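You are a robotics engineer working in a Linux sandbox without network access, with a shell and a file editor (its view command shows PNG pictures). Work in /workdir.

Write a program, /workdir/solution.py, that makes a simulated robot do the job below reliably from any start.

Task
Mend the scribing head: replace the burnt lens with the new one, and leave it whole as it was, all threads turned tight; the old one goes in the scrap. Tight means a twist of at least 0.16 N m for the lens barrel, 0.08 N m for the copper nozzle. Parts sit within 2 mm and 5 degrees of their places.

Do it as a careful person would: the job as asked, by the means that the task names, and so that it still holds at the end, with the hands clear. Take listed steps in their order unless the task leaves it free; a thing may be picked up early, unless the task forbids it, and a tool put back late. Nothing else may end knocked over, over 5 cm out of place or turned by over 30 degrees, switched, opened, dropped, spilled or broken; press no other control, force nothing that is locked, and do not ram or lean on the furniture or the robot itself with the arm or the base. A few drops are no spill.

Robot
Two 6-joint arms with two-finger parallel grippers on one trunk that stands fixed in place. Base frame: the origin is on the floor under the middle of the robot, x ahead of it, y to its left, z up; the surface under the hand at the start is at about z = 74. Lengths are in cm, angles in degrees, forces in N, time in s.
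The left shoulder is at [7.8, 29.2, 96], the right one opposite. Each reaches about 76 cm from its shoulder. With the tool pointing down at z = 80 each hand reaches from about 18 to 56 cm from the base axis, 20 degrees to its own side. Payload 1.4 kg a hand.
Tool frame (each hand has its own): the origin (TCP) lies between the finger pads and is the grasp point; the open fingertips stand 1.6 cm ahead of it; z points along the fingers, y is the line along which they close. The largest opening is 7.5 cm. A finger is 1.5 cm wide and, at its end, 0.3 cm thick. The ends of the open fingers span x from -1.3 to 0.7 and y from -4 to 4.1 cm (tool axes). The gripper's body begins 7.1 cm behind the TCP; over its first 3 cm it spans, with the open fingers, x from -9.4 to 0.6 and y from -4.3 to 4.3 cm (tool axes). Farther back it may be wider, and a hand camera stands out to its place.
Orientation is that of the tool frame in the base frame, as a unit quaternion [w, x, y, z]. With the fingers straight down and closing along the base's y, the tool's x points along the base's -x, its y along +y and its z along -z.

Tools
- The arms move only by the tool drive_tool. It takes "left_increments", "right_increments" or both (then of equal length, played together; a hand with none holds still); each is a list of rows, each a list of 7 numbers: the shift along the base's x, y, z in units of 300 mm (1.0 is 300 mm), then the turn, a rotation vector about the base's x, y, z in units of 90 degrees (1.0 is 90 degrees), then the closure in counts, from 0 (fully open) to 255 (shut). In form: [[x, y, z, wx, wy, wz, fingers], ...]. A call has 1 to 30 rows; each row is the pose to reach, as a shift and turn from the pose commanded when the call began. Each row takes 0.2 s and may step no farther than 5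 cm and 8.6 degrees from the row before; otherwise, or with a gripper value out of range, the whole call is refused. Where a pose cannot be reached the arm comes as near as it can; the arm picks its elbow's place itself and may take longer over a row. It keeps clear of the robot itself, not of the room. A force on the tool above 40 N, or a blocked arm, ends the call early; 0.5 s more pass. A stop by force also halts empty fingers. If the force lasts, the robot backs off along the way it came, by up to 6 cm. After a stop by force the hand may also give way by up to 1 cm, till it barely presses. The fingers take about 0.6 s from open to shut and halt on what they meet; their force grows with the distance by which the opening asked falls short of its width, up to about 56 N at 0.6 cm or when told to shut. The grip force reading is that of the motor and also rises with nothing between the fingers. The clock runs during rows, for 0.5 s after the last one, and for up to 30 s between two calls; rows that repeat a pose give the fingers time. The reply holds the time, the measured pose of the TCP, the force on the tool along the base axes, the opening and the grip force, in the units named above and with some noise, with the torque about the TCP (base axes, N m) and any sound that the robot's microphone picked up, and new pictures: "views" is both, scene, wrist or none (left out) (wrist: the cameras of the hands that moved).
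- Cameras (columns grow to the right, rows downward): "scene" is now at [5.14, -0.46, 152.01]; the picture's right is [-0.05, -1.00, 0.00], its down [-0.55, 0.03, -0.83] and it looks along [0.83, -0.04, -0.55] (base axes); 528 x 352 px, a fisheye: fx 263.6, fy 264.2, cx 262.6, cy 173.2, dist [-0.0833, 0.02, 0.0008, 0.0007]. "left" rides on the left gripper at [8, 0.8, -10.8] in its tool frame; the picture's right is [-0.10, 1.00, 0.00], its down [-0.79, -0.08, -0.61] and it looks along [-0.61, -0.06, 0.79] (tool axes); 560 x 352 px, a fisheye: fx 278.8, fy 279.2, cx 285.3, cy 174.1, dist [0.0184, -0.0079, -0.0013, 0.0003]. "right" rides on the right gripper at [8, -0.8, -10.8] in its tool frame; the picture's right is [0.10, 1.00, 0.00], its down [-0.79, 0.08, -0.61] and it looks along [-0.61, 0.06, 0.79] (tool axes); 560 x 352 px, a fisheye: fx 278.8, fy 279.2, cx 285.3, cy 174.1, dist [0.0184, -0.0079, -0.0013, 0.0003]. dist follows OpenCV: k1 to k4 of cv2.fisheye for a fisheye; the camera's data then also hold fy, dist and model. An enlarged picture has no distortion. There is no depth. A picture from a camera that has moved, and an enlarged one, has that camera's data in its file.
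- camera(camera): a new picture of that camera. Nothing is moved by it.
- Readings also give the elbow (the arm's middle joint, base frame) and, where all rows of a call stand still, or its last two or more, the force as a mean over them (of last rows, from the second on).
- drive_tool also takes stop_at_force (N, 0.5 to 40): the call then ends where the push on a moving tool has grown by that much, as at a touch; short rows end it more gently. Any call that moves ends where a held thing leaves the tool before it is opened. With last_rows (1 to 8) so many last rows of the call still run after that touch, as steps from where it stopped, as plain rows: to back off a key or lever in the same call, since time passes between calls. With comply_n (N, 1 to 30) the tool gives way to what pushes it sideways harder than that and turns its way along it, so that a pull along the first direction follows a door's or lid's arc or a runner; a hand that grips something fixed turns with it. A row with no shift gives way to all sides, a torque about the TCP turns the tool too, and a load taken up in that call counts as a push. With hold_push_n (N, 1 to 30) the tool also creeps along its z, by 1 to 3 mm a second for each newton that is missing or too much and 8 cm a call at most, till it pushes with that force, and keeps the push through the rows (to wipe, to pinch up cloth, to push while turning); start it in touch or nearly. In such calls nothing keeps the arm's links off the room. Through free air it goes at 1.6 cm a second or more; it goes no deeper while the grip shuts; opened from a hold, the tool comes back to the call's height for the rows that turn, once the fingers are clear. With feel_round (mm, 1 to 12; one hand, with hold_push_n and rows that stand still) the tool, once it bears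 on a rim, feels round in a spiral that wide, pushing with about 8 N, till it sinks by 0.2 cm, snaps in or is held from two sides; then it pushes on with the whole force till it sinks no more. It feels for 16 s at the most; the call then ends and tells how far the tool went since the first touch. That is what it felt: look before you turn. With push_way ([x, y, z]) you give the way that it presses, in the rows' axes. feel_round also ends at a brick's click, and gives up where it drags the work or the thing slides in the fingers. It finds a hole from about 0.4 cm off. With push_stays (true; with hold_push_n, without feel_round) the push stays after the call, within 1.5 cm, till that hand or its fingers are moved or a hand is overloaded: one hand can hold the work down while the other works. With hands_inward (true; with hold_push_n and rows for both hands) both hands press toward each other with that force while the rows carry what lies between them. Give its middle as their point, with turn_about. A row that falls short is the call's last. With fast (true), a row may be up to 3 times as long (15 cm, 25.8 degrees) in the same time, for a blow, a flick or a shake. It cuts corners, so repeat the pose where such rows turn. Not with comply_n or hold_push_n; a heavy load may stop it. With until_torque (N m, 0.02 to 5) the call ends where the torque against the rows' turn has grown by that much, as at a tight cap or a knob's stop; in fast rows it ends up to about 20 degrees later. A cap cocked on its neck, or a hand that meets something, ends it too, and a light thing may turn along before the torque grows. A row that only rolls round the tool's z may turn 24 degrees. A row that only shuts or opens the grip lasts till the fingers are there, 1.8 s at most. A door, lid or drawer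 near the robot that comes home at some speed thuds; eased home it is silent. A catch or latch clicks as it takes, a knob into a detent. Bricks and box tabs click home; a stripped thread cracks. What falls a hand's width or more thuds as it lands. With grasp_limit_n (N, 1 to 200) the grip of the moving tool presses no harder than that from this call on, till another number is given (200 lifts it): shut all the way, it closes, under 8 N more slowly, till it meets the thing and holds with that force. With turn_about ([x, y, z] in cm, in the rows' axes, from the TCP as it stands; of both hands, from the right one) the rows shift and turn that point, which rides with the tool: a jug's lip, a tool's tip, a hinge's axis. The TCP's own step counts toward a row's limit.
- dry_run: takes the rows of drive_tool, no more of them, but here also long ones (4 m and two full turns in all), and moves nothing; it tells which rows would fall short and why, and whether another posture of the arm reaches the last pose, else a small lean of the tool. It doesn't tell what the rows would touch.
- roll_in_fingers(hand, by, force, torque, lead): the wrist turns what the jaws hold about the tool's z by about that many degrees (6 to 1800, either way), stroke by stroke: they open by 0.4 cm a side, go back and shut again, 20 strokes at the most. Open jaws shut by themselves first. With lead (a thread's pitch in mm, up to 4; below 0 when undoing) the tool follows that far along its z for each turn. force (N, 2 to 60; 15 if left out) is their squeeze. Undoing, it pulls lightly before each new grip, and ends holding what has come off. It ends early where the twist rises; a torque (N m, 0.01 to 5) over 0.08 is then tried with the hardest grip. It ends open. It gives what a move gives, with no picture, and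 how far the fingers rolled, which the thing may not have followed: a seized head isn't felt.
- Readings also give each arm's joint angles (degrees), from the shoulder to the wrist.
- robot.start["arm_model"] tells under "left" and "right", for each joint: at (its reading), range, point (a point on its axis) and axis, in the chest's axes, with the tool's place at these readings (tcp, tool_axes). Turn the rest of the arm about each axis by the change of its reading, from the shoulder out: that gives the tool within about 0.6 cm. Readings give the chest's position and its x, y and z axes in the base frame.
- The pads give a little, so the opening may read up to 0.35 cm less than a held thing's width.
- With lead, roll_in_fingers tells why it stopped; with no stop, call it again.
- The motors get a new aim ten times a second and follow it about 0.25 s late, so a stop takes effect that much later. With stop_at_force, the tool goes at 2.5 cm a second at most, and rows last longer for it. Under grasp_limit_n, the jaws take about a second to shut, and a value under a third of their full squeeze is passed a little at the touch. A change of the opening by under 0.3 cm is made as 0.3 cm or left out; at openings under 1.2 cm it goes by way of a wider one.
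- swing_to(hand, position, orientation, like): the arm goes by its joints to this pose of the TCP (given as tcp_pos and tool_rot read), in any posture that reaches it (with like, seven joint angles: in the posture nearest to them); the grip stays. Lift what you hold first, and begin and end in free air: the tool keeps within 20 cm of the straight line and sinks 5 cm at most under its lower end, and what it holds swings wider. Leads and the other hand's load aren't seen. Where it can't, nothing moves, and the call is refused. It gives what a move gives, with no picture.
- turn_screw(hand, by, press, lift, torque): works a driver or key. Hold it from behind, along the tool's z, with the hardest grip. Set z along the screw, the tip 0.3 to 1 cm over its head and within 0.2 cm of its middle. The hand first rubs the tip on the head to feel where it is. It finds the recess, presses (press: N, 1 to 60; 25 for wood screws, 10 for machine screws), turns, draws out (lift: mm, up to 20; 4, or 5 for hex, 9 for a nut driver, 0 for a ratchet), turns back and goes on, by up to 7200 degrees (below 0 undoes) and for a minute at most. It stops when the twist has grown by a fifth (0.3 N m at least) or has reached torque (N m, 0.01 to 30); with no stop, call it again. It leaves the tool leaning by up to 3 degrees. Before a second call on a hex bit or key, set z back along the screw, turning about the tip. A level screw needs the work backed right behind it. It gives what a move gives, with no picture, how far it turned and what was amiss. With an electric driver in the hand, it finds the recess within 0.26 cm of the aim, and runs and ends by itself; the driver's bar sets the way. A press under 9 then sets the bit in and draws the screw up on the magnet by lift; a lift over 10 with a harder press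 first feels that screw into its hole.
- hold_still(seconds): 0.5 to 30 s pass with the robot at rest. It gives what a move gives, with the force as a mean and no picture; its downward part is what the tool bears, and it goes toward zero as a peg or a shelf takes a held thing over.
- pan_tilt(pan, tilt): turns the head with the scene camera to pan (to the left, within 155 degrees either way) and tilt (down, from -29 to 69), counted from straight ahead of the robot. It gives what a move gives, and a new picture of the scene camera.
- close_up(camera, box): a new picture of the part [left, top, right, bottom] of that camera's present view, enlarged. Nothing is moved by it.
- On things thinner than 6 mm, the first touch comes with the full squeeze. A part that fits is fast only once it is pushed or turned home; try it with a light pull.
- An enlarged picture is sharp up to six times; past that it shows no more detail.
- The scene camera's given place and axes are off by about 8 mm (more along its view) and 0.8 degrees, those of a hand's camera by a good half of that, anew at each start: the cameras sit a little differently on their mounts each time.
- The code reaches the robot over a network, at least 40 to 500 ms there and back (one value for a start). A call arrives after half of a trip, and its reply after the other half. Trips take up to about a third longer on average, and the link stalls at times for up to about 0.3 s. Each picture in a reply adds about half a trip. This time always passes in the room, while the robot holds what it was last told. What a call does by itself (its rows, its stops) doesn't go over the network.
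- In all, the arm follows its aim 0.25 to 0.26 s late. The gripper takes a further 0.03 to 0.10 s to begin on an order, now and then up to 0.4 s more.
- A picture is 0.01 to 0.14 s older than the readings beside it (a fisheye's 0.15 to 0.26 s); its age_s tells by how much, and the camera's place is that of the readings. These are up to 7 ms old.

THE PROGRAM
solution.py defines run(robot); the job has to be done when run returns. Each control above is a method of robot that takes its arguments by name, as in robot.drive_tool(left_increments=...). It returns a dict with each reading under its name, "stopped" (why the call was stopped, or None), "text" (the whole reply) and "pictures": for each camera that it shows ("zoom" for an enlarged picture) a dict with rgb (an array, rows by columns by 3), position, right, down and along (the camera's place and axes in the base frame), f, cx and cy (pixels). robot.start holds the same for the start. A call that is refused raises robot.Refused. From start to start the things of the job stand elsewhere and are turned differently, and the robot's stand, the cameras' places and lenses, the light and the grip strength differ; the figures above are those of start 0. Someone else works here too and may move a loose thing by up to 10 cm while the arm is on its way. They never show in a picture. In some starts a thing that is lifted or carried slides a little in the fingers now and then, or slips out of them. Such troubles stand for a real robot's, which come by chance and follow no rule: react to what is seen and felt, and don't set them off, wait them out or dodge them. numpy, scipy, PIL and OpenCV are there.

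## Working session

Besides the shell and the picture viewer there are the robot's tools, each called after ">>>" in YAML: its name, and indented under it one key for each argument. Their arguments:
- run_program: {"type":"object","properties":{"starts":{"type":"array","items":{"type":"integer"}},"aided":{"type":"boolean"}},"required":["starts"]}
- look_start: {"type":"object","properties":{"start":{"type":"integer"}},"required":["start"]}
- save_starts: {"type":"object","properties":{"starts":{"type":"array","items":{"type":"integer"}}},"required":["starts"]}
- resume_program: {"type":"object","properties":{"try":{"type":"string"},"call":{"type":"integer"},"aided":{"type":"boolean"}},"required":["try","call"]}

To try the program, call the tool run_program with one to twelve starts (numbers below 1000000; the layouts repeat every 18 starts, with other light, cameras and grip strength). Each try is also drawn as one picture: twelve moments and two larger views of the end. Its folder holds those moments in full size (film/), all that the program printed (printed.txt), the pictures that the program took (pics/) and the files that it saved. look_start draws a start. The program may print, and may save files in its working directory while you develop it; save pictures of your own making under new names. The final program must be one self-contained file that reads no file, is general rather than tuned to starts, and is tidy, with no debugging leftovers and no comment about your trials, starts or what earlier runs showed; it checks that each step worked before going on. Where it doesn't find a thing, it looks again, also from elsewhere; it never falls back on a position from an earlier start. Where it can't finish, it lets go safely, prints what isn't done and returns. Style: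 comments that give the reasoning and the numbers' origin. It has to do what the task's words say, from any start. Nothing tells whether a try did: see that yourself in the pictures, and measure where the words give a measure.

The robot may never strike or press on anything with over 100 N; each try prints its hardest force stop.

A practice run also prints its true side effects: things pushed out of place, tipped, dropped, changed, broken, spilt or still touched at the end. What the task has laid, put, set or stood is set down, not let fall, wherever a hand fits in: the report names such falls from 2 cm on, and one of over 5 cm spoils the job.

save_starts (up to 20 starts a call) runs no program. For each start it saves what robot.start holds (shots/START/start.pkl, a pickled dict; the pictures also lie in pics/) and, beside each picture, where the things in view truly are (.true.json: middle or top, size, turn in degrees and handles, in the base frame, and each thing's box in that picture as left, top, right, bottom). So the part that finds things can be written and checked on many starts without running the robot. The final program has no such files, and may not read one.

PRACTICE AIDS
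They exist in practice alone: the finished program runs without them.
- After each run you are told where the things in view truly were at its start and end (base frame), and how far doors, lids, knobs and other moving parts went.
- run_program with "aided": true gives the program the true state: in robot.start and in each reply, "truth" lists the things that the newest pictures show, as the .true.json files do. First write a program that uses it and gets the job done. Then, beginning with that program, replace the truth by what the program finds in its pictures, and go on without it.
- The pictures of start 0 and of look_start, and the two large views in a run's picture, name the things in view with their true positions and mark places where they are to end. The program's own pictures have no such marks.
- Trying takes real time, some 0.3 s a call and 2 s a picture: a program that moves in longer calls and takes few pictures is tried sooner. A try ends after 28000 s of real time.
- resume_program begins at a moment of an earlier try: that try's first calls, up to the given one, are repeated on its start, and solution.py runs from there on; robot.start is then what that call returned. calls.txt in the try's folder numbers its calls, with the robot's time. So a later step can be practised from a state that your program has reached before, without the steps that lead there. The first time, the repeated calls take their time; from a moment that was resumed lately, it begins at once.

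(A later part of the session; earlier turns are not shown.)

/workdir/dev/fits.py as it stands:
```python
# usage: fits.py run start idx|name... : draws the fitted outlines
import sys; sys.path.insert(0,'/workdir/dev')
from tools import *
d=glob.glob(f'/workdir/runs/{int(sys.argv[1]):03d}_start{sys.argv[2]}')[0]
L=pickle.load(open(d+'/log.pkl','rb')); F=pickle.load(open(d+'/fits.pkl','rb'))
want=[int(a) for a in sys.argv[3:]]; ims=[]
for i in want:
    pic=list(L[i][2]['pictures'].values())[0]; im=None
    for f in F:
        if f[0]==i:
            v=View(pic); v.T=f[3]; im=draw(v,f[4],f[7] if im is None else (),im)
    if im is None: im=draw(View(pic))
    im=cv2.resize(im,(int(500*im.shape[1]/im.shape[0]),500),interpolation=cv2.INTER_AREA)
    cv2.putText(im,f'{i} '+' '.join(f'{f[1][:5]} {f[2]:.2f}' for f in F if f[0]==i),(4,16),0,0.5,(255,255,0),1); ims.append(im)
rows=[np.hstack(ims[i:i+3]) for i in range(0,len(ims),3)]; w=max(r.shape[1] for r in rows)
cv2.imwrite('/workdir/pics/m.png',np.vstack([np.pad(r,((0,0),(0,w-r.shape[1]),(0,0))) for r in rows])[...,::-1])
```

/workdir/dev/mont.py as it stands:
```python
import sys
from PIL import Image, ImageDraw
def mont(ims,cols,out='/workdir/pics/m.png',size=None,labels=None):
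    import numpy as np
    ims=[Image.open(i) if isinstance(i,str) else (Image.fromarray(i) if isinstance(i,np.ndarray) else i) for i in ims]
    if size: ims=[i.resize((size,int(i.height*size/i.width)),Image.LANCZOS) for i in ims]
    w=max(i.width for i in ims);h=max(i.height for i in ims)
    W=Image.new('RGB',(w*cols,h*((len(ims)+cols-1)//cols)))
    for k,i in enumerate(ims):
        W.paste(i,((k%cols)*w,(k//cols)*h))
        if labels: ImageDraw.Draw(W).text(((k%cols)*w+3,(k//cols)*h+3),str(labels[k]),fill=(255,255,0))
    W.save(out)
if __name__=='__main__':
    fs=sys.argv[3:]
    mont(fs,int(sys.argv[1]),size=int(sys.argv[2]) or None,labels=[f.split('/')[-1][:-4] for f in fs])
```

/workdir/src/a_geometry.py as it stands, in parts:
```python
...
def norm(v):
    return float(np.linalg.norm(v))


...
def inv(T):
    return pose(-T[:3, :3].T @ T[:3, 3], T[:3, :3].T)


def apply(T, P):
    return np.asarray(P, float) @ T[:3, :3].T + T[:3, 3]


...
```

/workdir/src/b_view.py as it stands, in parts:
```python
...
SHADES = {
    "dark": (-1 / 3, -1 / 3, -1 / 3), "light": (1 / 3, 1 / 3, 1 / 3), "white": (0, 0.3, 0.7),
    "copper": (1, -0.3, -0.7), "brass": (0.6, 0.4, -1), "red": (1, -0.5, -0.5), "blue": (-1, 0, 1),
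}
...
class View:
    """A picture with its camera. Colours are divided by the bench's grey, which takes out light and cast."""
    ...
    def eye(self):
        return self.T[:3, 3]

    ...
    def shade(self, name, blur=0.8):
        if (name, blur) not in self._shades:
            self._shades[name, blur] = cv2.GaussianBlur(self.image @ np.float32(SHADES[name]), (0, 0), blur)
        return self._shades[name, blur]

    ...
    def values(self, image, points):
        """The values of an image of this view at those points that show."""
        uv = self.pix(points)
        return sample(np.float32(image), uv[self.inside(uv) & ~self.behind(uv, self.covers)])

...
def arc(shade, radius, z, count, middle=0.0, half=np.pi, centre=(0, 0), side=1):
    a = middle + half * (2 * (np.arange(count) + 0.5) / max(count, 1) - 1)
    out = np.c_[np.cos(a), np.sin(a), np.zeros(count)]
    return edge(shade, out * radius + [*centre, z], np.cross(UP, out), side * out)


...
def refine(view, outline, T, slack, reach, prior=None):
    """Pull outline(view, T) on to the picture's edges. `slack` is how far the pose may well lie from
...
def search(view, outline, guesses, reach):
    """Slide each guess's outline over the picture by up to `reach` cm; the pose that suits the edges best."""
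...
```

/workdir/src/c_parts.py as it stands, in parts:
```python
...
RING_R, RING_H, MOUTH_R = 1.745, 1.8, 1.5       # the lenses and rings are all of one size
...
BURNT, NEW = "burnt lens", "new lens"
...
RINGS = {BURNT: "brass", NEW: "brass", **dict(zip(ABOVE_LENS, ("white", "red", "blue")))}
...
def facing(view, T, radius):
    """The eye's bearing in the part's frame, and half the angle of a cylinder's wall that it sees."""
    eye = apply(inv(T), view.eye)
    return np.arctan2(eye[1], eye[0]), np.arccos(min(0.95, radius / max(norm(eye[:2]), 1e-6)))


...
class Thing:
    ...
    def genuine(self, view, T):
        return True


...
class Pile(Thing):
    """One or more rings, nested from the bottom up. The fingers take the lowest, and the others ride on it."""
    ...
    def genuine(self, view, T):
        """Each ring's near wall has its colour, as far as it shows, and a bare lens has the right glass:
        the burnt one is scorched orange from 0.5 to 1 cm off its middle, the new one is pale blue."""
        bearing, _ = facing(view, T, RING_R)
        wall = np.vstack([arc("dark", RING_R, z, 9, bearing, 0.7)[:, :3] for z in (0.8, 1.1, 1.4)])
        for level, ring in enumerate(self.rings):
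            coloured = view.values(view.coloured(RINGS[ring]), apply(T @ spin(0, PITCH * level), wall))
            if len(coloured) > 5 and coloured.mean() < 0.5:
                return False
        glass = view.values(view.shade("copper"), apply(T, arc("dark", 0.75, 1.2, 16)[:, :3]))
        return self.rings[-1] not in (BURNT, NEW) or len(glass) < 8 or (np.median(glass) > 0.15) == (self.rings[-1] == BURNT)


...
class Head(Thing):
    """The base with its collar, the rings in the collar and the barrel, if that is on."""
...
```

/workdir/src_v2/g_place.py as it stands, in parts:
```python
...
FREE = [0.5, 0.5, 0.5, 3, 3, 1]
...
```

```bash
cd /workdir; cat runs/019_*/printed.txt | head; for s in 54 62; do echo == $s; grep -A80 " tighten barrel" runs/019_start$s/dbg.txt | grep -vE "fit|route|squeeze" | cut -c1-130 | head -48; done
```

```text
== 54
 155  tighten barrel t None
 163   lag [-0.06  0.04  0.52  0.03  0.07 -0.09] F [ 3.89 -3.42  9.  ] M 0.04 hd 37.9 z 83.61
 164   lag [-0.04 -0.01  0.61 -0.34  0.02  0.74] F [-3.1  2.5  5.8] M 0.03 hd -121.3 z 83.56
 168   release: undone 920 dragged 0 k 15.0
 170   lag [ 0.03  0.11  0.44 -0.08 -0.34  0.45] F [-1.8  0.1  7.5] M 0.05 hd -121.6 z 83.37
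 174   release: undone 744 dragged 0 k 15.0
 176   lag [ 0.08 -0.13  0.58 -0.64 -0.2   0.89] F [-0.4  0.8  8.4] M 0.03 hd -121.1 z 83.53
 180   release: undone 573 dragged -4 k 15.0
 182   lag [ 0.07  0.09  0.36 -0.07 -0.32  0.45] F [ 3.6 -3.3  7.8] M 0.03 hd -121.6 z 83.3
 185   release: undone 397 dragged -5 k 15.0
 187   lag [-0.04 -0.01  0.55 -0.43 -0.1   0.86] F [-2.2  1.7  6.1] M 0.04 hd -121.1 z 83.5
 191   release: undone 222 dragged -5 k 15.0
 193   lag [-0.02  0.07  0.5  -0.35  0.11  0.77] F [-2.1  0.5  7. ] M -0.01 hd -117.0 z 83.48
 194   lag [-0.05  0.04  0.72 -0.31  0.27  0.75] F [ 0.68  0.42 11.  ] M 0.04 hd -117.0 z 83.43
 195   lag [-0.06  0.02  0.72 -0.28 -0.06  1.03] F [ 0.3  0.8 10.7] M 0.02 hd -118.2 z 83.43
 196   lag [-0.02  0.04  0.72 -0.19  0.23  0.46] F [ 1.3 -0.9 10.5] M 0.06 hd -120.3 z 83.43
 197   lag [-0.04  0.01  0.69 -0.28  0.13  0.67] F [0.  1.7 9.1] M 0.03 hd -121.3 z 83.4
 197   twist False undone 46
 200   release: undone 46 dragged -5 k 15.0
 202   lag [-0.05  0.01  0.78 -0.1  -0.15  0.09] F [ 1.01 -0.97 13.61] M 0.02 hd 54.1 z 83.47
 203   lag [-0.04  0.08  0.79 -0.23 -0.21 -0.08] F [ 2.  -1.9 14.3] M 0.04 hd 52.4 z 83.48
 204   lag [-0.04 -0.02  0.8  -0.03  0.    0.07] F [ 1.  -0.4 12.4] M 0.0 hd 51.1 z 83.49
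 205   lag [-0.03  0.09  0.79 -0.03  0.12  0.18] F [ 2.1 -1.8 11.5] M 0.07 hd 49.7 z 83.48
 206   lag [-0.03  0.11  0.79 -0.06  0.    0.19] F [-1.4  1.5 11. ] M 0.06 hd 42.7 z 83.48
 207   lag [-0.01  0.12  0.75 -0.03 -0.02  0.37] F [-1.4  1.3 11. ] M 0.05 hd 35.9 z 83.44
 208   lag [-0.03  0.12  0.75  0.02  0.02  0.33] F [-0.2  0.  12.4] M 0.1 hd 28.8 z 83.44
 209   lag [-0.05  0.11  0.75 -0.02  0.22  0.84] F [-0.7  0.  11.9] M 0.07 hd 22.3 z 83.44
 210   lag [-0.08  0.13  0.76 -0.02 -0.1   0.85] F [-4.9  3.  10.2] M 0.17 hd 15.3 z 83.45
 211   lag [-0.11  0.12  0.73 -0.06 -0.13  1.48] F [-4.9  2.  11. ] M 0.25 hd 9.0 z 83.42
 212   lag [-0.13  0.1   0.75 -0.09 -0.2   1.36] F [ 2.  -1.1 13.1] M 0.26 hd 7.3 z 83.44
 213   lag [-0.1   0.12  0.74 -0.16 -0.4   1.58] F [ 0.4 -1.7 13.3] M 0.31 hd 6.1 z 83.43
 214   lag [-0.06  0.14  0.74 -0.12 -0.01  1.7 ] F [-5.   2.3 10.6] M 0.27 hd 4.7 z 83.43
 215   lag [-0.08  0.11  0.74 -0.15 -0.22  1.58] F [-2.   0.8 11.6] M 0.26 hd 3.1 z 83.43
 216   lag [-0.07  0.12  0.76 -0.1  -0.19  1.71] F [ 0.4 -0.5 12. ] M 0.29 hd 1.7 z 83.44
 217   lag [-0.09  0.09  0.77 -0.25 -0.15  2.38] F [ 0.4 -2.1 12.9] M 0.43 hd 0.9 z 83.45
 218   lag [-0.06  0.08  0.74 -0.21 -0.13  2.62] F [-1.4 -0.2 12.1] M 0.47 hd -0.4 z 83.42
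 219   lag [-0.06  0.08  0.74 -0.21 -0.13  2.62] F [-1.67 -0.07 11.97] M 0.48 hd -0.4 z 83.42
 219   twist True undone -11
 223   release: undone -11 dragged -6 k 15.0
 225    TRUE scribing head [47.0, 2.5, 76.6] y-57 t0; lens [47.0, 2.5, 79.7] y-47 t0; lens barrel [47.0, 2.5, 82.7] y5 t0; spacer 
 225  tighten nozzle t 349.2
 233   lag [-0.06 -0.02  0.36 -0.06  0.1   0.19] F [ 4.08 -3.56  8.54] M 0.04 hd 38.1 z 88.1
 234   lag [-0.06 -0.02  0.32 -0.06  0.1   0.19] F [ 3.14 -2.39  7.61] M 0.02 hd 38.1 z 88.1
 235   lag [-0.06  0.    0.33 -0.28  0.06  0.72] F [ 1.6 -3.6  7.6] M 0.17 hd 38.0 z 88.11
 236   lag [-0.12 -0.06  0.31 -0.17  0.13  1.26] F [-0.5 -0.5  5. ] M 0.23 hd 37.9 z 88.09
 237   lag [-0.12 -0.06  0.32 -0.17  0.13  1.26] F [-0.37 -0.56  5.1 ] M 0.21 hd 37.9 z 88.1
 237   twist True undone -1
 240   release: undone -1 dragged -6 k 14.233333333333333
== 62
 157  tighten barrel t None
 166   lag [-0.09 -0.05  0.37  0.12 -0.15  0.04] F [0.35 0.5  7.66] M 0.03 hd 116.9 z 83.41
 167   lag [ 0.03 -0.19  0.52 -0.17 -0.25  0.55] F [-5.3 -4.   7.2] M 0.12 hd -74.6 z 83.29
 172   release: undone 889 dragged 5 k 12.766666666666666
 174   lag [-0.06  0.02  0.65 -0.01 -0.27  0.75] F [-1.7 -0.9  8.4] M 0.02 hd -74.4 z 83.44
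 179   release: undone 681 dragged 5 k 12.766666666666666
 181   lag [-0.09  0.03  0.61  0.08 -0.27  0.49] F [-2.1 -1.6  8.4] M 0.1 hd -74.6 z 83.4
 184   release: undone 473 dragged 5 k 12.766666666666666
 186   TEXT ['stopped in row 13 (right hand): the torque grew by the amount asked; the commanded pose is now the measured one']
 186   lag [0. 0. 0. 0. 0. 0.] F [3.5 2.8 3. ] M -0.05 hd -23.2 z 83.65
 187   lag [-0.12 -0.13  0.88 -0.29 -0.12  0.08] F [-1.24  0.34 17.41] M -0.05 hd -23.1 z 83.35
 188   lag [-0.12 -0.17  0.87 -0.28 -0.15  1.  ] F [ 0.9  1.3 18.4] M 0.04 hd -23.7 z 83.34
 189   lag [-0.12 -0.16  0.86 -0.23 -0.1   1.07] F [ 1.6  1.1 18.2] M 0.04 hd -25.1 z 83.33
 190   lag [-0.09 -0.15  0.87 -0.36  0.11  1.  ] F [-0.5 -0.6 16.8] M 0.0 hd -26.7 z 83.34
 191   lag [-0.15 -0.08  0.89 -0.3  -0.08  1.39] F [-2.5 -1.5 16.6] M 0.01 hd -33.3 z 83.36
 192   lag [-0.08 -0.12  0.85 -0.2  -0.14  0.9 ] F [-0.1  0.4 16.9] M 0.02 hd -40.8 z 83.32
 193   lag [-0.08 -0.11  0.84 -0.21 -0.21  1.  ] F [-3.5 -1.3 16.1] M 0.04 hd -47.7 z 83.31
 194   lag [-0.12 -0.01  0.85 -0.25 -0.22  1.21] F [-3.5 -1.7 14.7] M 0.1 hd -54.5 z 83.32
 195   lag [-0.09 -0.03  0.84 -0.12 -0.24  1.16] F [-4.4 -2.  15.2] M 0.09 hd -61.5 z 83.3
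 196   lag [ 0.   -0.1   0.83 -0.15 -0.13  0.77] F [-4.4 -2.5 16.5] M 0.02 hd -68.9 z 83.29
 197   lag [ 0.02 -0.1   0.82 -0.23 -0.1   0.81] F [-4.2 -2.1 14.8] M 0.1 hd -74.3 z 83.29
 197   twist False undone 265
 202   release: undone 265 dragged 5 k 12.766666666666666
 204   lag [-0.05  0.07  0.53  0.41 -0.07  1.06] F [-3.1 -1.9 11.1] M 0.07 hd -74.1 z 83.31
 208   release: undone 57 dragged 5 k 12.766666666666666
 210   lag [-0.08  0.05  0.5   0.18 -0.09  0.29] F [ 2.4  0.9 12.3] M 0.03 hd 126.5 z 83.23
 211   lag [-0.07  0.05  0.74  0.24 -0.23  0.21] F [-0.2  -0.34 14.68] M 0.06 hd 126.4 z 83.15
 212   lag [-0.04 -0.02  0.76  0.24 -0.33  0.57] F [ 1.8  1.8 15.7] M 0.08 hd 125.3 z 83.17
 213   lag [-0.08  0.05  0.71  0.14 -0.03  0.35] F [-5.2 -3.4 13.4] M 0.04 hd 123.6 z 83.13
 214   lag [-0.03 -0.04  0.74  0.19 -0.26  0.54] F [ 0.7  1.3 15.1] M 0.06 hd 122.3 z 83.15
 215   lag [-0.1   0.02  0.75  0.17 -0.34  0.09] F [ 1.4  1.  13.9] M 0.05 hd 114.8 z 83.16
 216   lag [-0.15  0.01  0.77  0.35 -0.32  0.41] F [ 2.4  1.2 14.8] M 0.04 hd 108.1 z 83.17
 217   lag [-0.17  0.02  0.75  0.26 -0.33  0.62] F [ 2.   0.5 15.8] M 0.09 hd 101.3 z 83.15
 218   lag [-0.14 -0.02  0.74  0.2  -0.08  1.31] F [-5.6 -3.  12.4] M 0.19 hd 95.0 z 83.15
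 219   lag [-0.14 -0.05  0.74  0.23 -0.13  1.34] F [ 1.3  0.3 15.8] M 0.16 hd 93.6 z 83.15
 220   lag [-0.21  0.02  0.75  0.09 -0.19  1.83] F [-0.1 -1.3 15.7] M 0.2 hd 87.0 z 83.16
 221   lag [-0.21  0.    0.73  0.2  -0.33  1.76] F [-2.2 -3.4 14.5] M 0.29 hd 85.5 z 83.14
 222   lag [-0.22  0.01  0.72  0.25 -0.39  1.79] F [-1.7 -2.4 15.4] M 0.28 hd 84.0 z 83.14
 223   lag [-0.2  -0.02  0.74  0.27 -0.35  2.32] F [ 1.3  0.4 14.8] M 0.44 hd 83.0 z 83.15
 224   lag [-0.2  -0.06  0.74  0.02 -0.46  3.48] F [ 2.8  0.1 15.1] M 0.66 hd 82.7 z 83.15
 225   lag [-0.21 -0.05  0.74  0.02 -0.44  3.32] F [ 2.37 -0.75 15.46] M 0.61 hd 82.5 z 83.15
 225   twist True undone 3
 227   lag [-0.09 -0.07 -0.3  -0.11  0.07  0.3 ] F [3.  0.9 0.4] M 0.03 hd 29.2 z 83.29
 229   lag [-0.02 -0.07 -0.3  -0.03 -0.01  0.42] F [ 2.8  1.7 -1.6] M -0.01 hd 29.3 z 83.41
 230   lag [-0.09 -0.1  -0.41 -0.02  0.    0.46] F [ 0.4  0.6 -0.6] M 0.01 hd 29.1 z 83.49
 231   release: undone 4 dragged 5 k 12.766666666666666
 233   lag [-0.06 -0.02 -0.31  0.13  0.09  0.13] F [-2.  -1.8 -1.5] M 0.01 hd 28.6 z 92.45
 233    TRUE scribing head [48.5, -7.1, 76.6] y-84 t0; lens [48.6, -7.1, 79.7] y-126 t0; lens barrel [48.5, -7.1, 82.7] y-21 t0; s
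```

View /workdir/runs/019_start62/film.png

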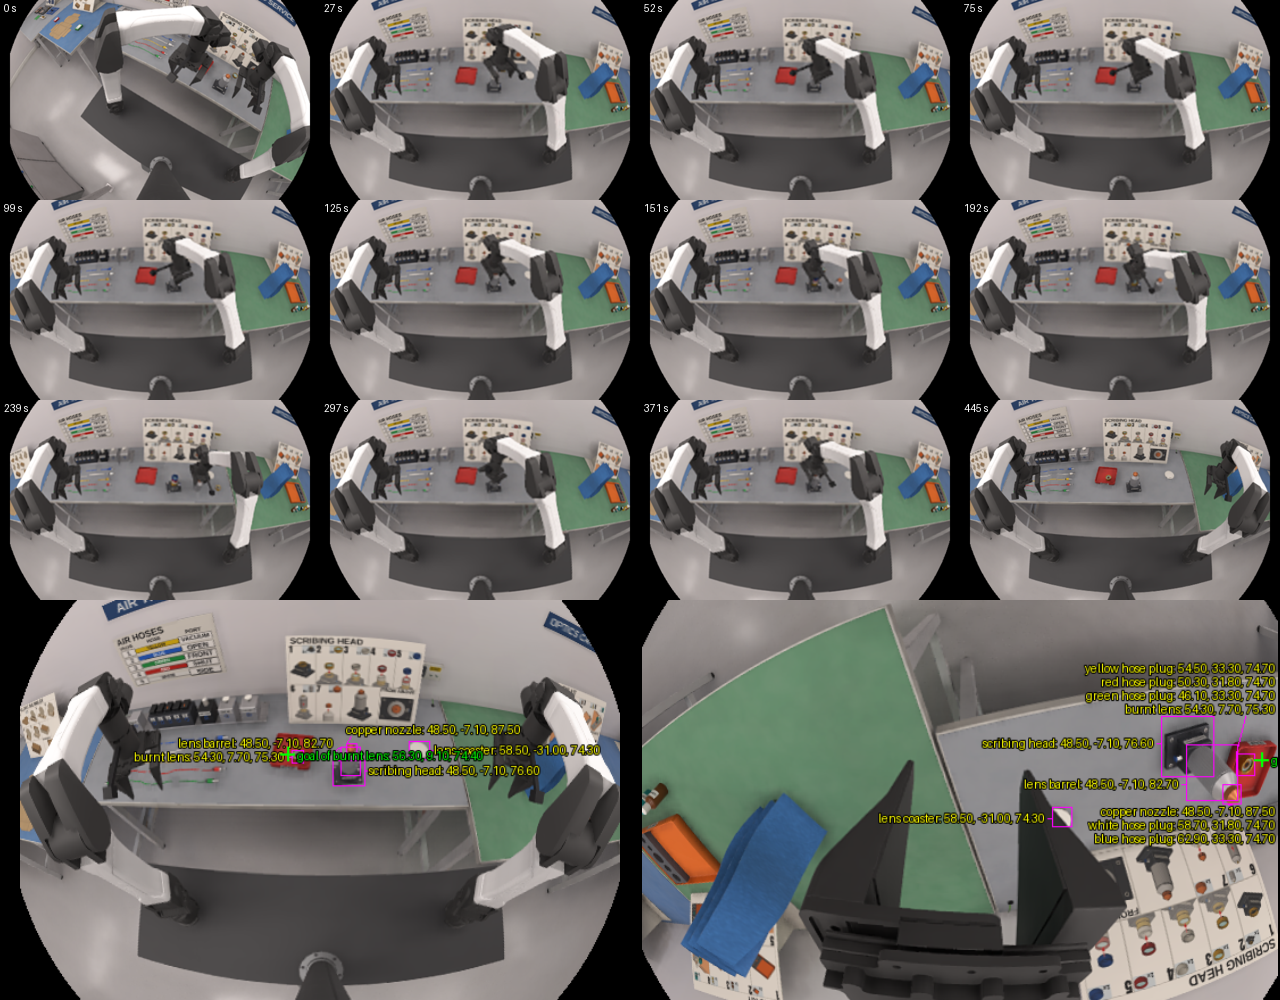

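```bash
cd /workdir; python3 - <<'E'
import pickle,glob
for d in sorted(glob.glob('runs/01[6-9]_*')):
    L=pickle.load(open(d+'/log.pkl','rb'))
    for i,(n,k,r) in enumerate(L):
        if r.get('stopped') and 'torque' not in r['stopped']:
            side='left' if 'left_increments' in k else 'right'
            print(d,i,r['stopped'],'|',[l for l in r['text'].split('\n') if not l.startswith(('left','right','chest','head','clock'))], r[side+'_opening'], r[side+'_tcp_pos'], len(k[side+'_increments']), r['clock'], L[i-1][2].get('clock'), L[i-1][2].get(side+'_tcp_pos'))
E
grep -h "fit \(barrel\|pile\|burnt\|new\|spacer\)" runs/01[79]_*/dbg.txt | awk '{print}' | python3 -c "
import sys,re
import numpy as np
for l in sys.stdin:
    m=re.search(r'fit (.*?) (\d\.\d\d) d \[(.*?)\]',l); d=np.array(m.group(3).split(),float)
    if np.linalg.norm(d[:3])>0.35 and float(l.split('at [')[1].split(']')[0].split()[2])>74.6 or np.linalg.norm(d[3:5])>3 or float(m.group(2))<0.7: print(l.strip()[:150])
"
```

```text
runs/016_start23 182 stopped in row 8 (left hand): the held thing left the tool; the commanded pose is now the measured one | ['stopped in row 8 (left hand): the held thing left the tool; the commanded pose is now the measured one'] 1.12 [33.91, 4.28, 89.81] 14 310.3 306.9 [37.45, -0.89, 80.71]
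162   fit barrel 0.69 d [-0.01  0.   -0.    0.01  0.   -0.  ] at [ 26.24 -19.37  85.19]
164   fit barrel 0.68 d [-0.04 -0.   -0.01 -0.13 -0.06 -0.  ] at [ 26.41 -19.25  85.21]
154   fit barrel 0.66 d [ 0.05 -0.03 -0.04 -0.16  0.12  0.  ] at [46.96 -8.34 86.16]
156   fit barrel 0.68 d [ 0.   -0.02  0.01  0.05 -0.05  0.  ] at [46.87 -8.34 85.16]
162   fit barrel 0.69 d [ 0.06 -0.   -0.03 -0.12  0.11  0.  ] at [47.09 -8.27 85.35]
91   fit burnt lens with what is on it 0.71 d [ 0.22 -0.   -0.3  -0.08  2.07  0.  ] at [ 47.62 -34.84  75.72] genuine True
269   fit burnt lens 0.58 d [-0.02  0.    0.11 -0.29 -0.92  0.  ] at [53.25  7.26 77.74] genuine True
269   fit burnt lens 0.58 d [-0.02  0.    0.11 -0.29 -0.92  0.  ] at [53.25  7.26 77.74] genuine True
99   fit new lens 0.84 d [ 0.95  0.37  0.76  0.45 -1.36 -0.01] at [68.25 -8.22 74.96] genuine False
164   fit barrel 0.69 d [ 0.04 -0.01 -0.1  -0.38  0.54 -0.  ] at [ 47.82 -10.19  85.44]
```

```bash
cd /workdir; grep -A28 "pick new lens" runs/019_start63/dbg.txt | head -34 | cut -c1-170; python3 dev/fits.py 19 63 97 99 101; cp pics/m.png pics/a.png; python3 dev/fits.py 19 62 268 269 274; python3 dev/mont.py 1 0 pics/a.png pics/m.png
```

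```text
  94  pick new lens t None
  95   route 15 to [64.56 -9.43 79.02] hd 19 lean 39 clear 1.3
  97   fit new lens 1.00 d [ 0.13 -0.09  0.2  -0.19 -0.04 -0.02] at [67.29 -8.59 74.2 ] genuine False
  98   lag [ 0.16  0.    0.29  0.13 -0.33  0.25] F [-9.1 -3.4  1.3] M -0.01 hd 19.6 z 76.86
  99   fit new lens 0.84 d [ 0.95  0.37  0.76  0.45 -1.36 -0.01] at [68.25 -8.22 74.96] genuine False
 100   route 1 to [65.2  -9.27 79.6 ] hd 19 lean 46 clear 1.0
 102   fit new lens 0.99 d [-1.05 -0.42 -0.65 -0.32  1.26 -0.03] at [67.19 -8.64 74.31] genuine False
 104   fit new lens 0.82 d [ 0.14  0.   -0.04 -0.27  0.51  0.  ] at [67.34 -8.64 74.27] genuine False
 107   squeeze (15, 3.49) True 3.42
 108   lag [-0.18 -0.04 -0.28  0.    0.1   0.23] F [ 0.8  0.2 -1.8] M -0.01 hd 19.3 z 78.2
 108  set_down new lens t 181.5
 108   route 17 to [ 61.09 -28.37  78.3 ] hd 18 lean 45 clear 0.3
 110   fit new lens 0.75 d [ 0.1  -0.01  0.07 -0.26 -0.37 -0.  ] at [ 61.65 -28.2   76.02] genuine False
 112   lag [-0.04 -0.11  0.32 -0.04 -0.07  0.01] F [-2.8  -0.26  5.54] M -0.07 hd 18.0 z 76.3
 115   fit new lens 0.82 d [ 0.05 -0.23  0.13 -0.42 -0.08 -0.02] at [ 61.77 -28.36  74.13] genuine False
 115    TRUE scribing head [48.9, -9.5, 76.6] y-61 t0; lens [63.2, -27.5, 74.9] y18 t0; lens barrel [54.5, -19.5, 78.4] y-6 t0; spacer ring [26.8, 10.1, 76.3] y2 t0; cove
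 115  pick new lens head t None
 116   route 5 to [ 59.97 -28.37  79.75] hd 2 lean 24 clear 1.9
 118   fit new lens 0.97 d [ 0.05  0.24  0.07 -0.03  0.26 -0.02] at [ 61.82 -28.12  74.2 ] genuine True
 120   fit new lens 0.97 d [ 0.13 -0.02  0.05 -0.01 -0.27 -0.02] at [ 61.95 -28.13  74.25] genuine True
 122   squeeze (15, 3.49) True 3.33
 123  put_on new lens t 204.3
 123   route 17 to [ 47.3  -10.28  83.31] hd 25 lean 24 clear 1.4
 125   fit new lens 0.94 d [-0.04  0.03 -0.03  0.15  0.03 -0.  ] at [ 47.61 -10.15  80.49] genuine True
 125   fit head 0.86 d [-0.15  0.12  0.04 -0.13  0.12  0.21] at [ 47.57 -10.    74.1 ]
 125   off [-0.17  0.05  1.59] 0.4
 127   fit new lens 0.92 d [ 0.01  0.01  0.03 -0.07  0.01  0.  ] at [47.49 -9.92 79.59] genuine True
 127   fit head 0.86 d [-0.01  0.05 -0.03 -0.03 -0.02  0.02] at [47.56 -9.95 74.07]
 127   off [0.05 0.05 0.72] 0.2
 128   lag [-0.05  0.    0.09 -0.08 -0.13  0.35] F [0.94 0.34 2.45] M 0.02 hd 25.9 z 81.35
 129   fit new lens 0.97 d [ 0.08  0.05 -0.    0.16 -0.19  0.  ] at [47.61 -9.93 78.79] genuine True
 129   fit head 0.85 d [ 0.03 -0.03  0.02  0.12 -0.02 -0.02] at [47.59 -9.98 74.09]
 129   off [ 0.03 -0.04 -0.1 ] 0.3
 132   fit new lens 0.98 d [-0.09 -0.16  0.09 -0.05  0.49 -0.  ] at [ 47.52 -10.09  78.88] genuine TrueTraceback (most recent call last):
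  File "/workdir/dev/fits.py", line 8, in <module>
    pic=list(L[i][2]['pictures'].values())[0]; im=None
        ~~~~~~~~~~~~~~~~~~~~~~~~~~~~~~~~~~^^^
IndexError: list index out of range
```

View /workdir/pics/m.png

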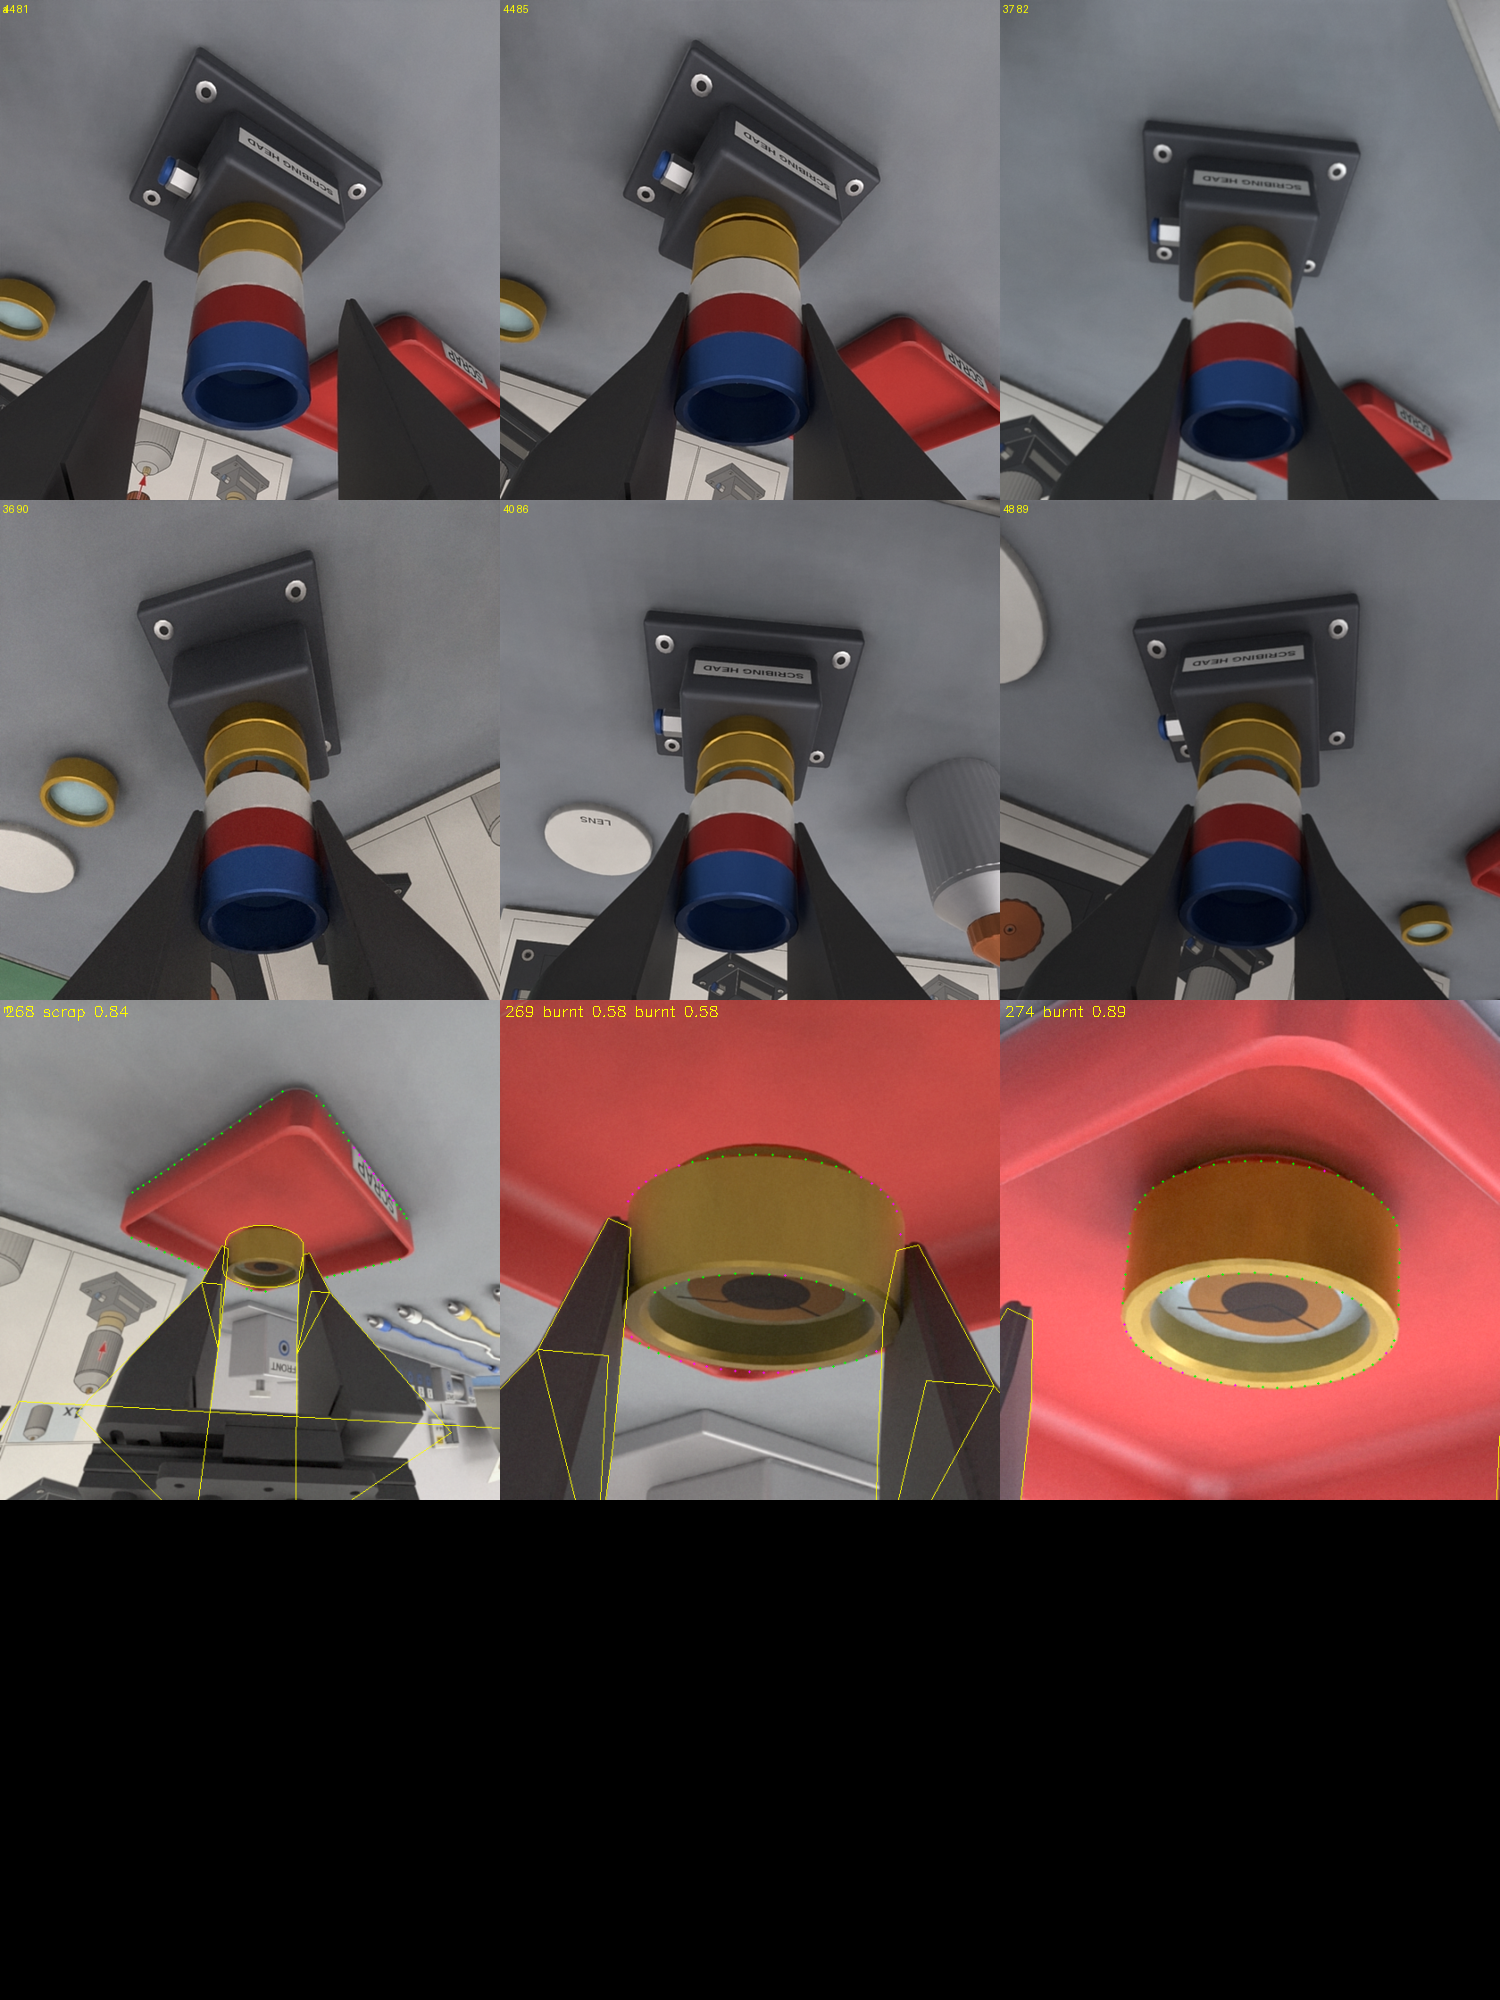

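```bash
cd /workdir; python3 dev/fits.py 19 63 97 99 104
```

```text
(no output)
```

View /workdir/pics/m.png

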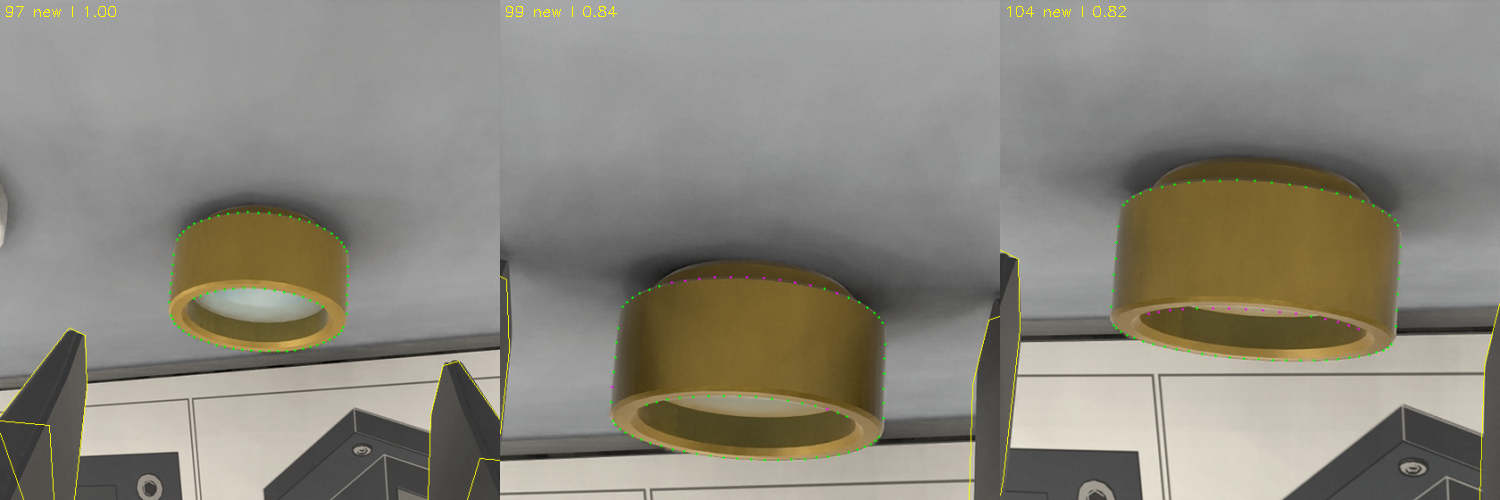

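```bash
cd /workdir; python3 - <<'E'
def sub(path, old, new, count=1):
    s=open(path).read(); assert old in s, (path, old[:60]); open(path,'w').write(s.replace(old,new,count))
sub('src/c_parts.py','''        glass = view.values(view.shade("copper"), apply(T, arc("dark", 0.75, 1.2, 16)[:, :3]))
''','''        glass, eye = arc("dark", 0.75, 1.2, 24)[:, :3], apply(inv(T), view.eye)
        in_mouth = np.linalg.norm((glass + (eye - glass) * (RING_H - 1.2) / (eye[2] - 1.2))[:, :2], axis=1) < MOUTH_R - 0.1
        glass = view.values(view.shade("copper"), apply(T, glass[in_mouth]))
''')
sub('src/c_parts.py',"or len(glass) < 8 or","or len(glass) < 6 or")
E
cat > dev/t9.py <<'E'
from tools import *
import tools
res={}
items=[]
for d in sorted(glob.glob('/workdir/runs/019_*')):
    L=pickle.load(open(d+'/log.pkl','rb')); F=pickle.load(open(d+'/fits.pkl','rb'))
    for f in F:
        rings,barrel=f[8]
        if f[1]=='head' and not barrel: thing=Head(rings,None)
        elif f[1]!='head' and rings and RINGS[rings[0]]=='brass': thing=Pile(rings)
        else: continue
        items.append((d[-2:],f,thing,list(L[f[0]][2]['pictures'].values())[0]))
for sh in [(0.6,0.4,-1),(0.3,0.7,-1),(0.1,0.9,-1)]:
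    SHADES['brass']=sh; out=[]
    for d,f,thing,pic in items:
        v=View(pic); v.T=f[3]; v.covers=f[7]
        fit=refine(v,thing.visible,f[5],FREE,0.15)
        out.append((f[1]=='head',fit.share,norm((fit.T-f[5])[:3,3]),thing.genuine(v,fit.T)))
    o=np.array(out,float)
    for k in (0,1): m=o[o[:,0]==k]; print(sh,k,len(m),'share mean %.3f'%m[:,1].mean(),'low',np.sort(m[:,1])[:6],'shift',m[:,2].mean().round(3),'not genuine',(m[:,3]==0).sum())
print([(d,f[0],f[1]) for (d,f,t,p),x in zip(items,out) if not x[3]])
E
cd dev; OMP_NUM_THREADS=1 python3 t9.py
```

```text
(0.6, 0.4, -1) 0 107 share mean 0.913 low [0.58 0.58 0.7  0.71 0.75 0.75] shift 0.003 not genuine 13
(0.6, 0.4, -1) 1 114 share mean 0.936 low [0.8  0.8  0.81 0.81 0.82 0.83] shift 0.003 not genuine 0
(0.3, 0.7, -1) 0 107 share mean 0.923 low [0.7  0.71 0.72 0.74 0.75 0.78] shift 0.007 not genuine 13
(0.3, 0.7, -1) 1 114 share mean 0.936 low [0.8  0.8  0.8  0.81 0.83 0.83] shift 0.003 not genuine 0
(0.1, 0.9, -1) 0 107 share mean 0.926 low [0.7  0.7  0.71 0.71 0.75 0.78] shift 0.009 not genuine 13
(0.1, 0.9, -1) 1 114 share mean 0.935 low [0.8  0.8  0.81 0.81 0.83 0.83] shift 0.003 not genuine 0
[('54', 253, 'burnt lens'), ('54', 259, 'burnt lens'), ('55', 250, 'burnt lens'), ('55', 256, 'burnt lens'), ('57', 275, 'burnt lens'), ('58', 278, 'burnt lens'), ('58', 283, 'burnt lens'), ('62', 260, 'burnt lens'), ('62', 269, 'burnt lens'), ('62', 269, 'burnt lens'), ('62', 274, 'burnt lens'), ('63', 274, 'burnt lens'), ('63', 279, 'burnt lens')]
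```

```bash
cd /workdir; sed -i 's/"brass": (0.6, 0.4, -1)/"brass": (0.3, 0.7, -1)/' src/b_view.py; cat > dev/t9.py <<'E'
from tools import *
for d in sorted(glob.glob('/workdir/runs/019_*')):
    L=pickle.load(open(d+'/log.pkl','rb')); F=pickle.load(open(d+'/fits.pkl','rb')); o=[]
    for f in F:
        rings,barrel=f[8]
        if f[1] not in (BURNT,NEW): continue
        v=View(list(L[f[0]][2]['pictures'].values())[0]); v.T=f[3]; v.covers=f[7]; T=f[5]
        b,_=facing(v,T,RING_R); wall=apply(T,np.vstack([arc("dark", RING_R, z, 9, b, 0.7)[:, :3] for z in (0.8, 1.1, 1.4)]))
        hsv=cv2.cvtColor(v.image,cv2.COLOR_RGB2HSV)
        glass, eye = arc("dark", 0.75, 1.2, 24)[:, :3], apply(inv(T), v.eye)
        m = np.linalg.norm((glass + (eye - glass) * (RING_H - 1.2) / (eye[2] - 1.2))[:, :2], axis=1) < MOUTH_R - 0.1
        g=v.values(v.shade('copper'),apply(T,glass[m]))
        o.append(f"{f[1][0]}{f[0]} h{np.median(v.values(hsv[...,0],wall)):.0f} g{len(g)}:{np.median(g) if len(g) else 0:.2f}")
    print(d[-2:],' | '.join(o))
E
cd dev; OMP_NUM_THREADS=1 python3 t9.py; head -30 t8.py
```

```text
54 n100 h41 g20:-0.11 | n102 h41 g16:-0.09 | n108 h40 g16:-0.03 | n110 h40 g16:-0.03 | n112 h41 g16:-0.03 | n115 h41 g19:-0.12 | b124 h40 g7:0.50 | b245 h41 g24:0.62 | b247 h41 g24:0.65 | b253 h31 g24:0.60 | b259 h23 g24:0.86
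55 n94 h40 g24:-0.13 | n96 h40 g24:-0.12 | n101 h40 g24:-0.05 | n103 h41 g24:-0.05 | n105 h41 g24:-0.06 | n107 h41 g24:-0.06 | n109 h40 g24:-0.05 | n112 h40 g24:-0.11 | b122 h41 g4:0.40 | b243 h40 g22:0.53 | b245 h41 g17:0.57 | b250 h27 g17:0.34 | b256 h22 g19:0.69
57 n100 h40 g24:-0.10 | n102 h40 g24:-0.10 | n108 h41 g24:-0.06 | n110 h41 g24:-0.06 | n112 h40 g24:-0.06 | n114 h41 g24:-0.06 | n117 h41 g24:-0.12 | b127 h40 g8:0.42 | b261 h40 g24:0.56 | b263 h41 g24:0.55 | b269 h39 g24:0.74 | b275 h24 g24:0.62
58 n93 h40 g24:-0.12 | n95 h40 g24:-0.11 | n101 h41 g24:-0.08 | n103 h41 g24:-0.09 | n105 h41 g24:-0.08 | n107 h41 g24:-0.09 | n110 h41 g24:-0.14 | b120 h40 g5:0.51 | b268 h41 g24:0.49 | b270 h41 g24:0.40 | b278 h24 g24:0.57 | b283 h21 g24:0.71
62 n100 h41 g19:-0.10 | n102 h41 g16:-0.06 | n108 h40 g15:0.00 | n110 h40 g15:-0.00 | n112 h41 g15:0.00 | n115 h41 g19:-0.08 | b125 h41 g4:0.43 | b258 h40 g14:0.50 | b260 h41 g10:0.09 | b269 h37 g11:0.09 | b269 h37 g11:0.09 | b274 h24 g13:0.62
63 n97 h41 g11:-0.02 | n99 h41 g3:0.16 | n102 h40 g9:0.02 | n104 h41 g0:0.00 | n110 h40 g0:0.00 | n115 h40 g5:0.06 | n118 h40 g21:-0.11 | n120 h41 g17:-0.09 | n125 h39 g17:-0.01 | n127 h40 g17:-0.01 | n129 h40 g17:-0.01 | n132 h40 g20:-0.11 | b141 h41 g8:0.50 | b266 h40 g24:0.62 | b268 h40 g24:0.60 | b274 h29 g24:0.84 | b279 h22 g24:0.73
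from tools import *
from scipy.optimize import least_squares
L0=replay(7)
arm=Arm(Fake(L0[0][2]),'right'); arm.mount_error=np.array([0.58,-0.28,-0.98])
arm.errors=np.array([0,-0.93,0.86,-3.17,0.26,4.11,-0.21,0.01,-0.06,-0.03,0.01,-0.04,0,0.01,0.03,0.09,-0.25,0,-0.45,0.5,0.01])
H=standing([40.8,-15.5],-71.5)
D=dict(low_r=1.73,side_r=1.745,far_r=1.73,far_z=1.78,mouth_r=1.52,mouth_z=1.8,cmouth_r=1.5,col_r=1.8,col_far=1.78,col_z=4.2,block=2.3,btop=4.2,col_mouth=1.52,col_top=5.2,col_near=1.78,near_r=1.73,near_z=1.77)
def model(v,B,P,S,d):
    global BLOCK,BLOCK_TOP
    BLOCK,BLOCK_TOP=d['block'],d['btop']
    eye=apply(inv(B),v.eye); E=[]; r=.12
    for out in np.array([(1,0,0),(-1,0,0),(0,1,0),(0,-1,0)],float):
        along=np.cross(UP,out); middle,half=out*(PLATE-r),along*(PLATE-r)
        middle=middle+UP*(r-0.03 if (eye-middle)@out>0 else PLATE[2]-r)
        E.append(('plate',placed(B,[bevel('dark',eye,middle-half,middle+half,out,r,24)])))
        middle,half=out*(BLOCK-r)+UP*(BLOCK_TOP-r),along*(BLOCK-r)
        if (eye-middle)@out<0: E.append(('block',placed(B,[bevel('dark',eye,middle-half,middle+half,out,r,16)])))
    for c in WASHERS: E.append(('plate',placed(B,[arc("dark",0.164,1.02,8,centre=c),arc("light",0.34,0.99,12,centre=c)])))
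    _,b,h=facing(v,B,1.8)
    E.append(('colfoot',placed(B,[arc('brass',d['col_r'],d['col_z'],24,b,.9*h)])))
    for out in arc('brass',1,0,2,b,2*h)[:,:3]: E.append(('colside',placed(B,[edge('brass',d['col_r']*out+np.outer(np.linspace(4.35,5.05,6),UP),UP,out)])))
    if not S:
        E.append(('colfar',placed(B,[arc('brass',d['col_far'],d['col_top']-.02,28,b+np.pi,.95*(np.pi-h))])))
        E.append(('colmouth',placed(B,[arc('brass',d['col_mouth'],d['col_top'],16,b,1.1,side=-1)])))
        E.append(('colnear',placed(B,[arc('light',d['col_near'],d['col_top']-.03,16,b,1.1)])))
    for i,s in enumerate(S):
        T=P@spin(0,PITCH*i); _,b,h=facing(v,T,1.75)
        if s!='brass': E.append(('low',placed(T,[arc(s,d['low_r'],0.42,24,b,.92*h)])))
        for out in arc(s,1,0,2,b,2*h)[:,:3]: E.append(('side',placed(T,[edge(s,d['side_r']*out+np.outer(np.linspace(.6,1.6,6),UP),UP,out)])))
        if i==len(S)-1:
```

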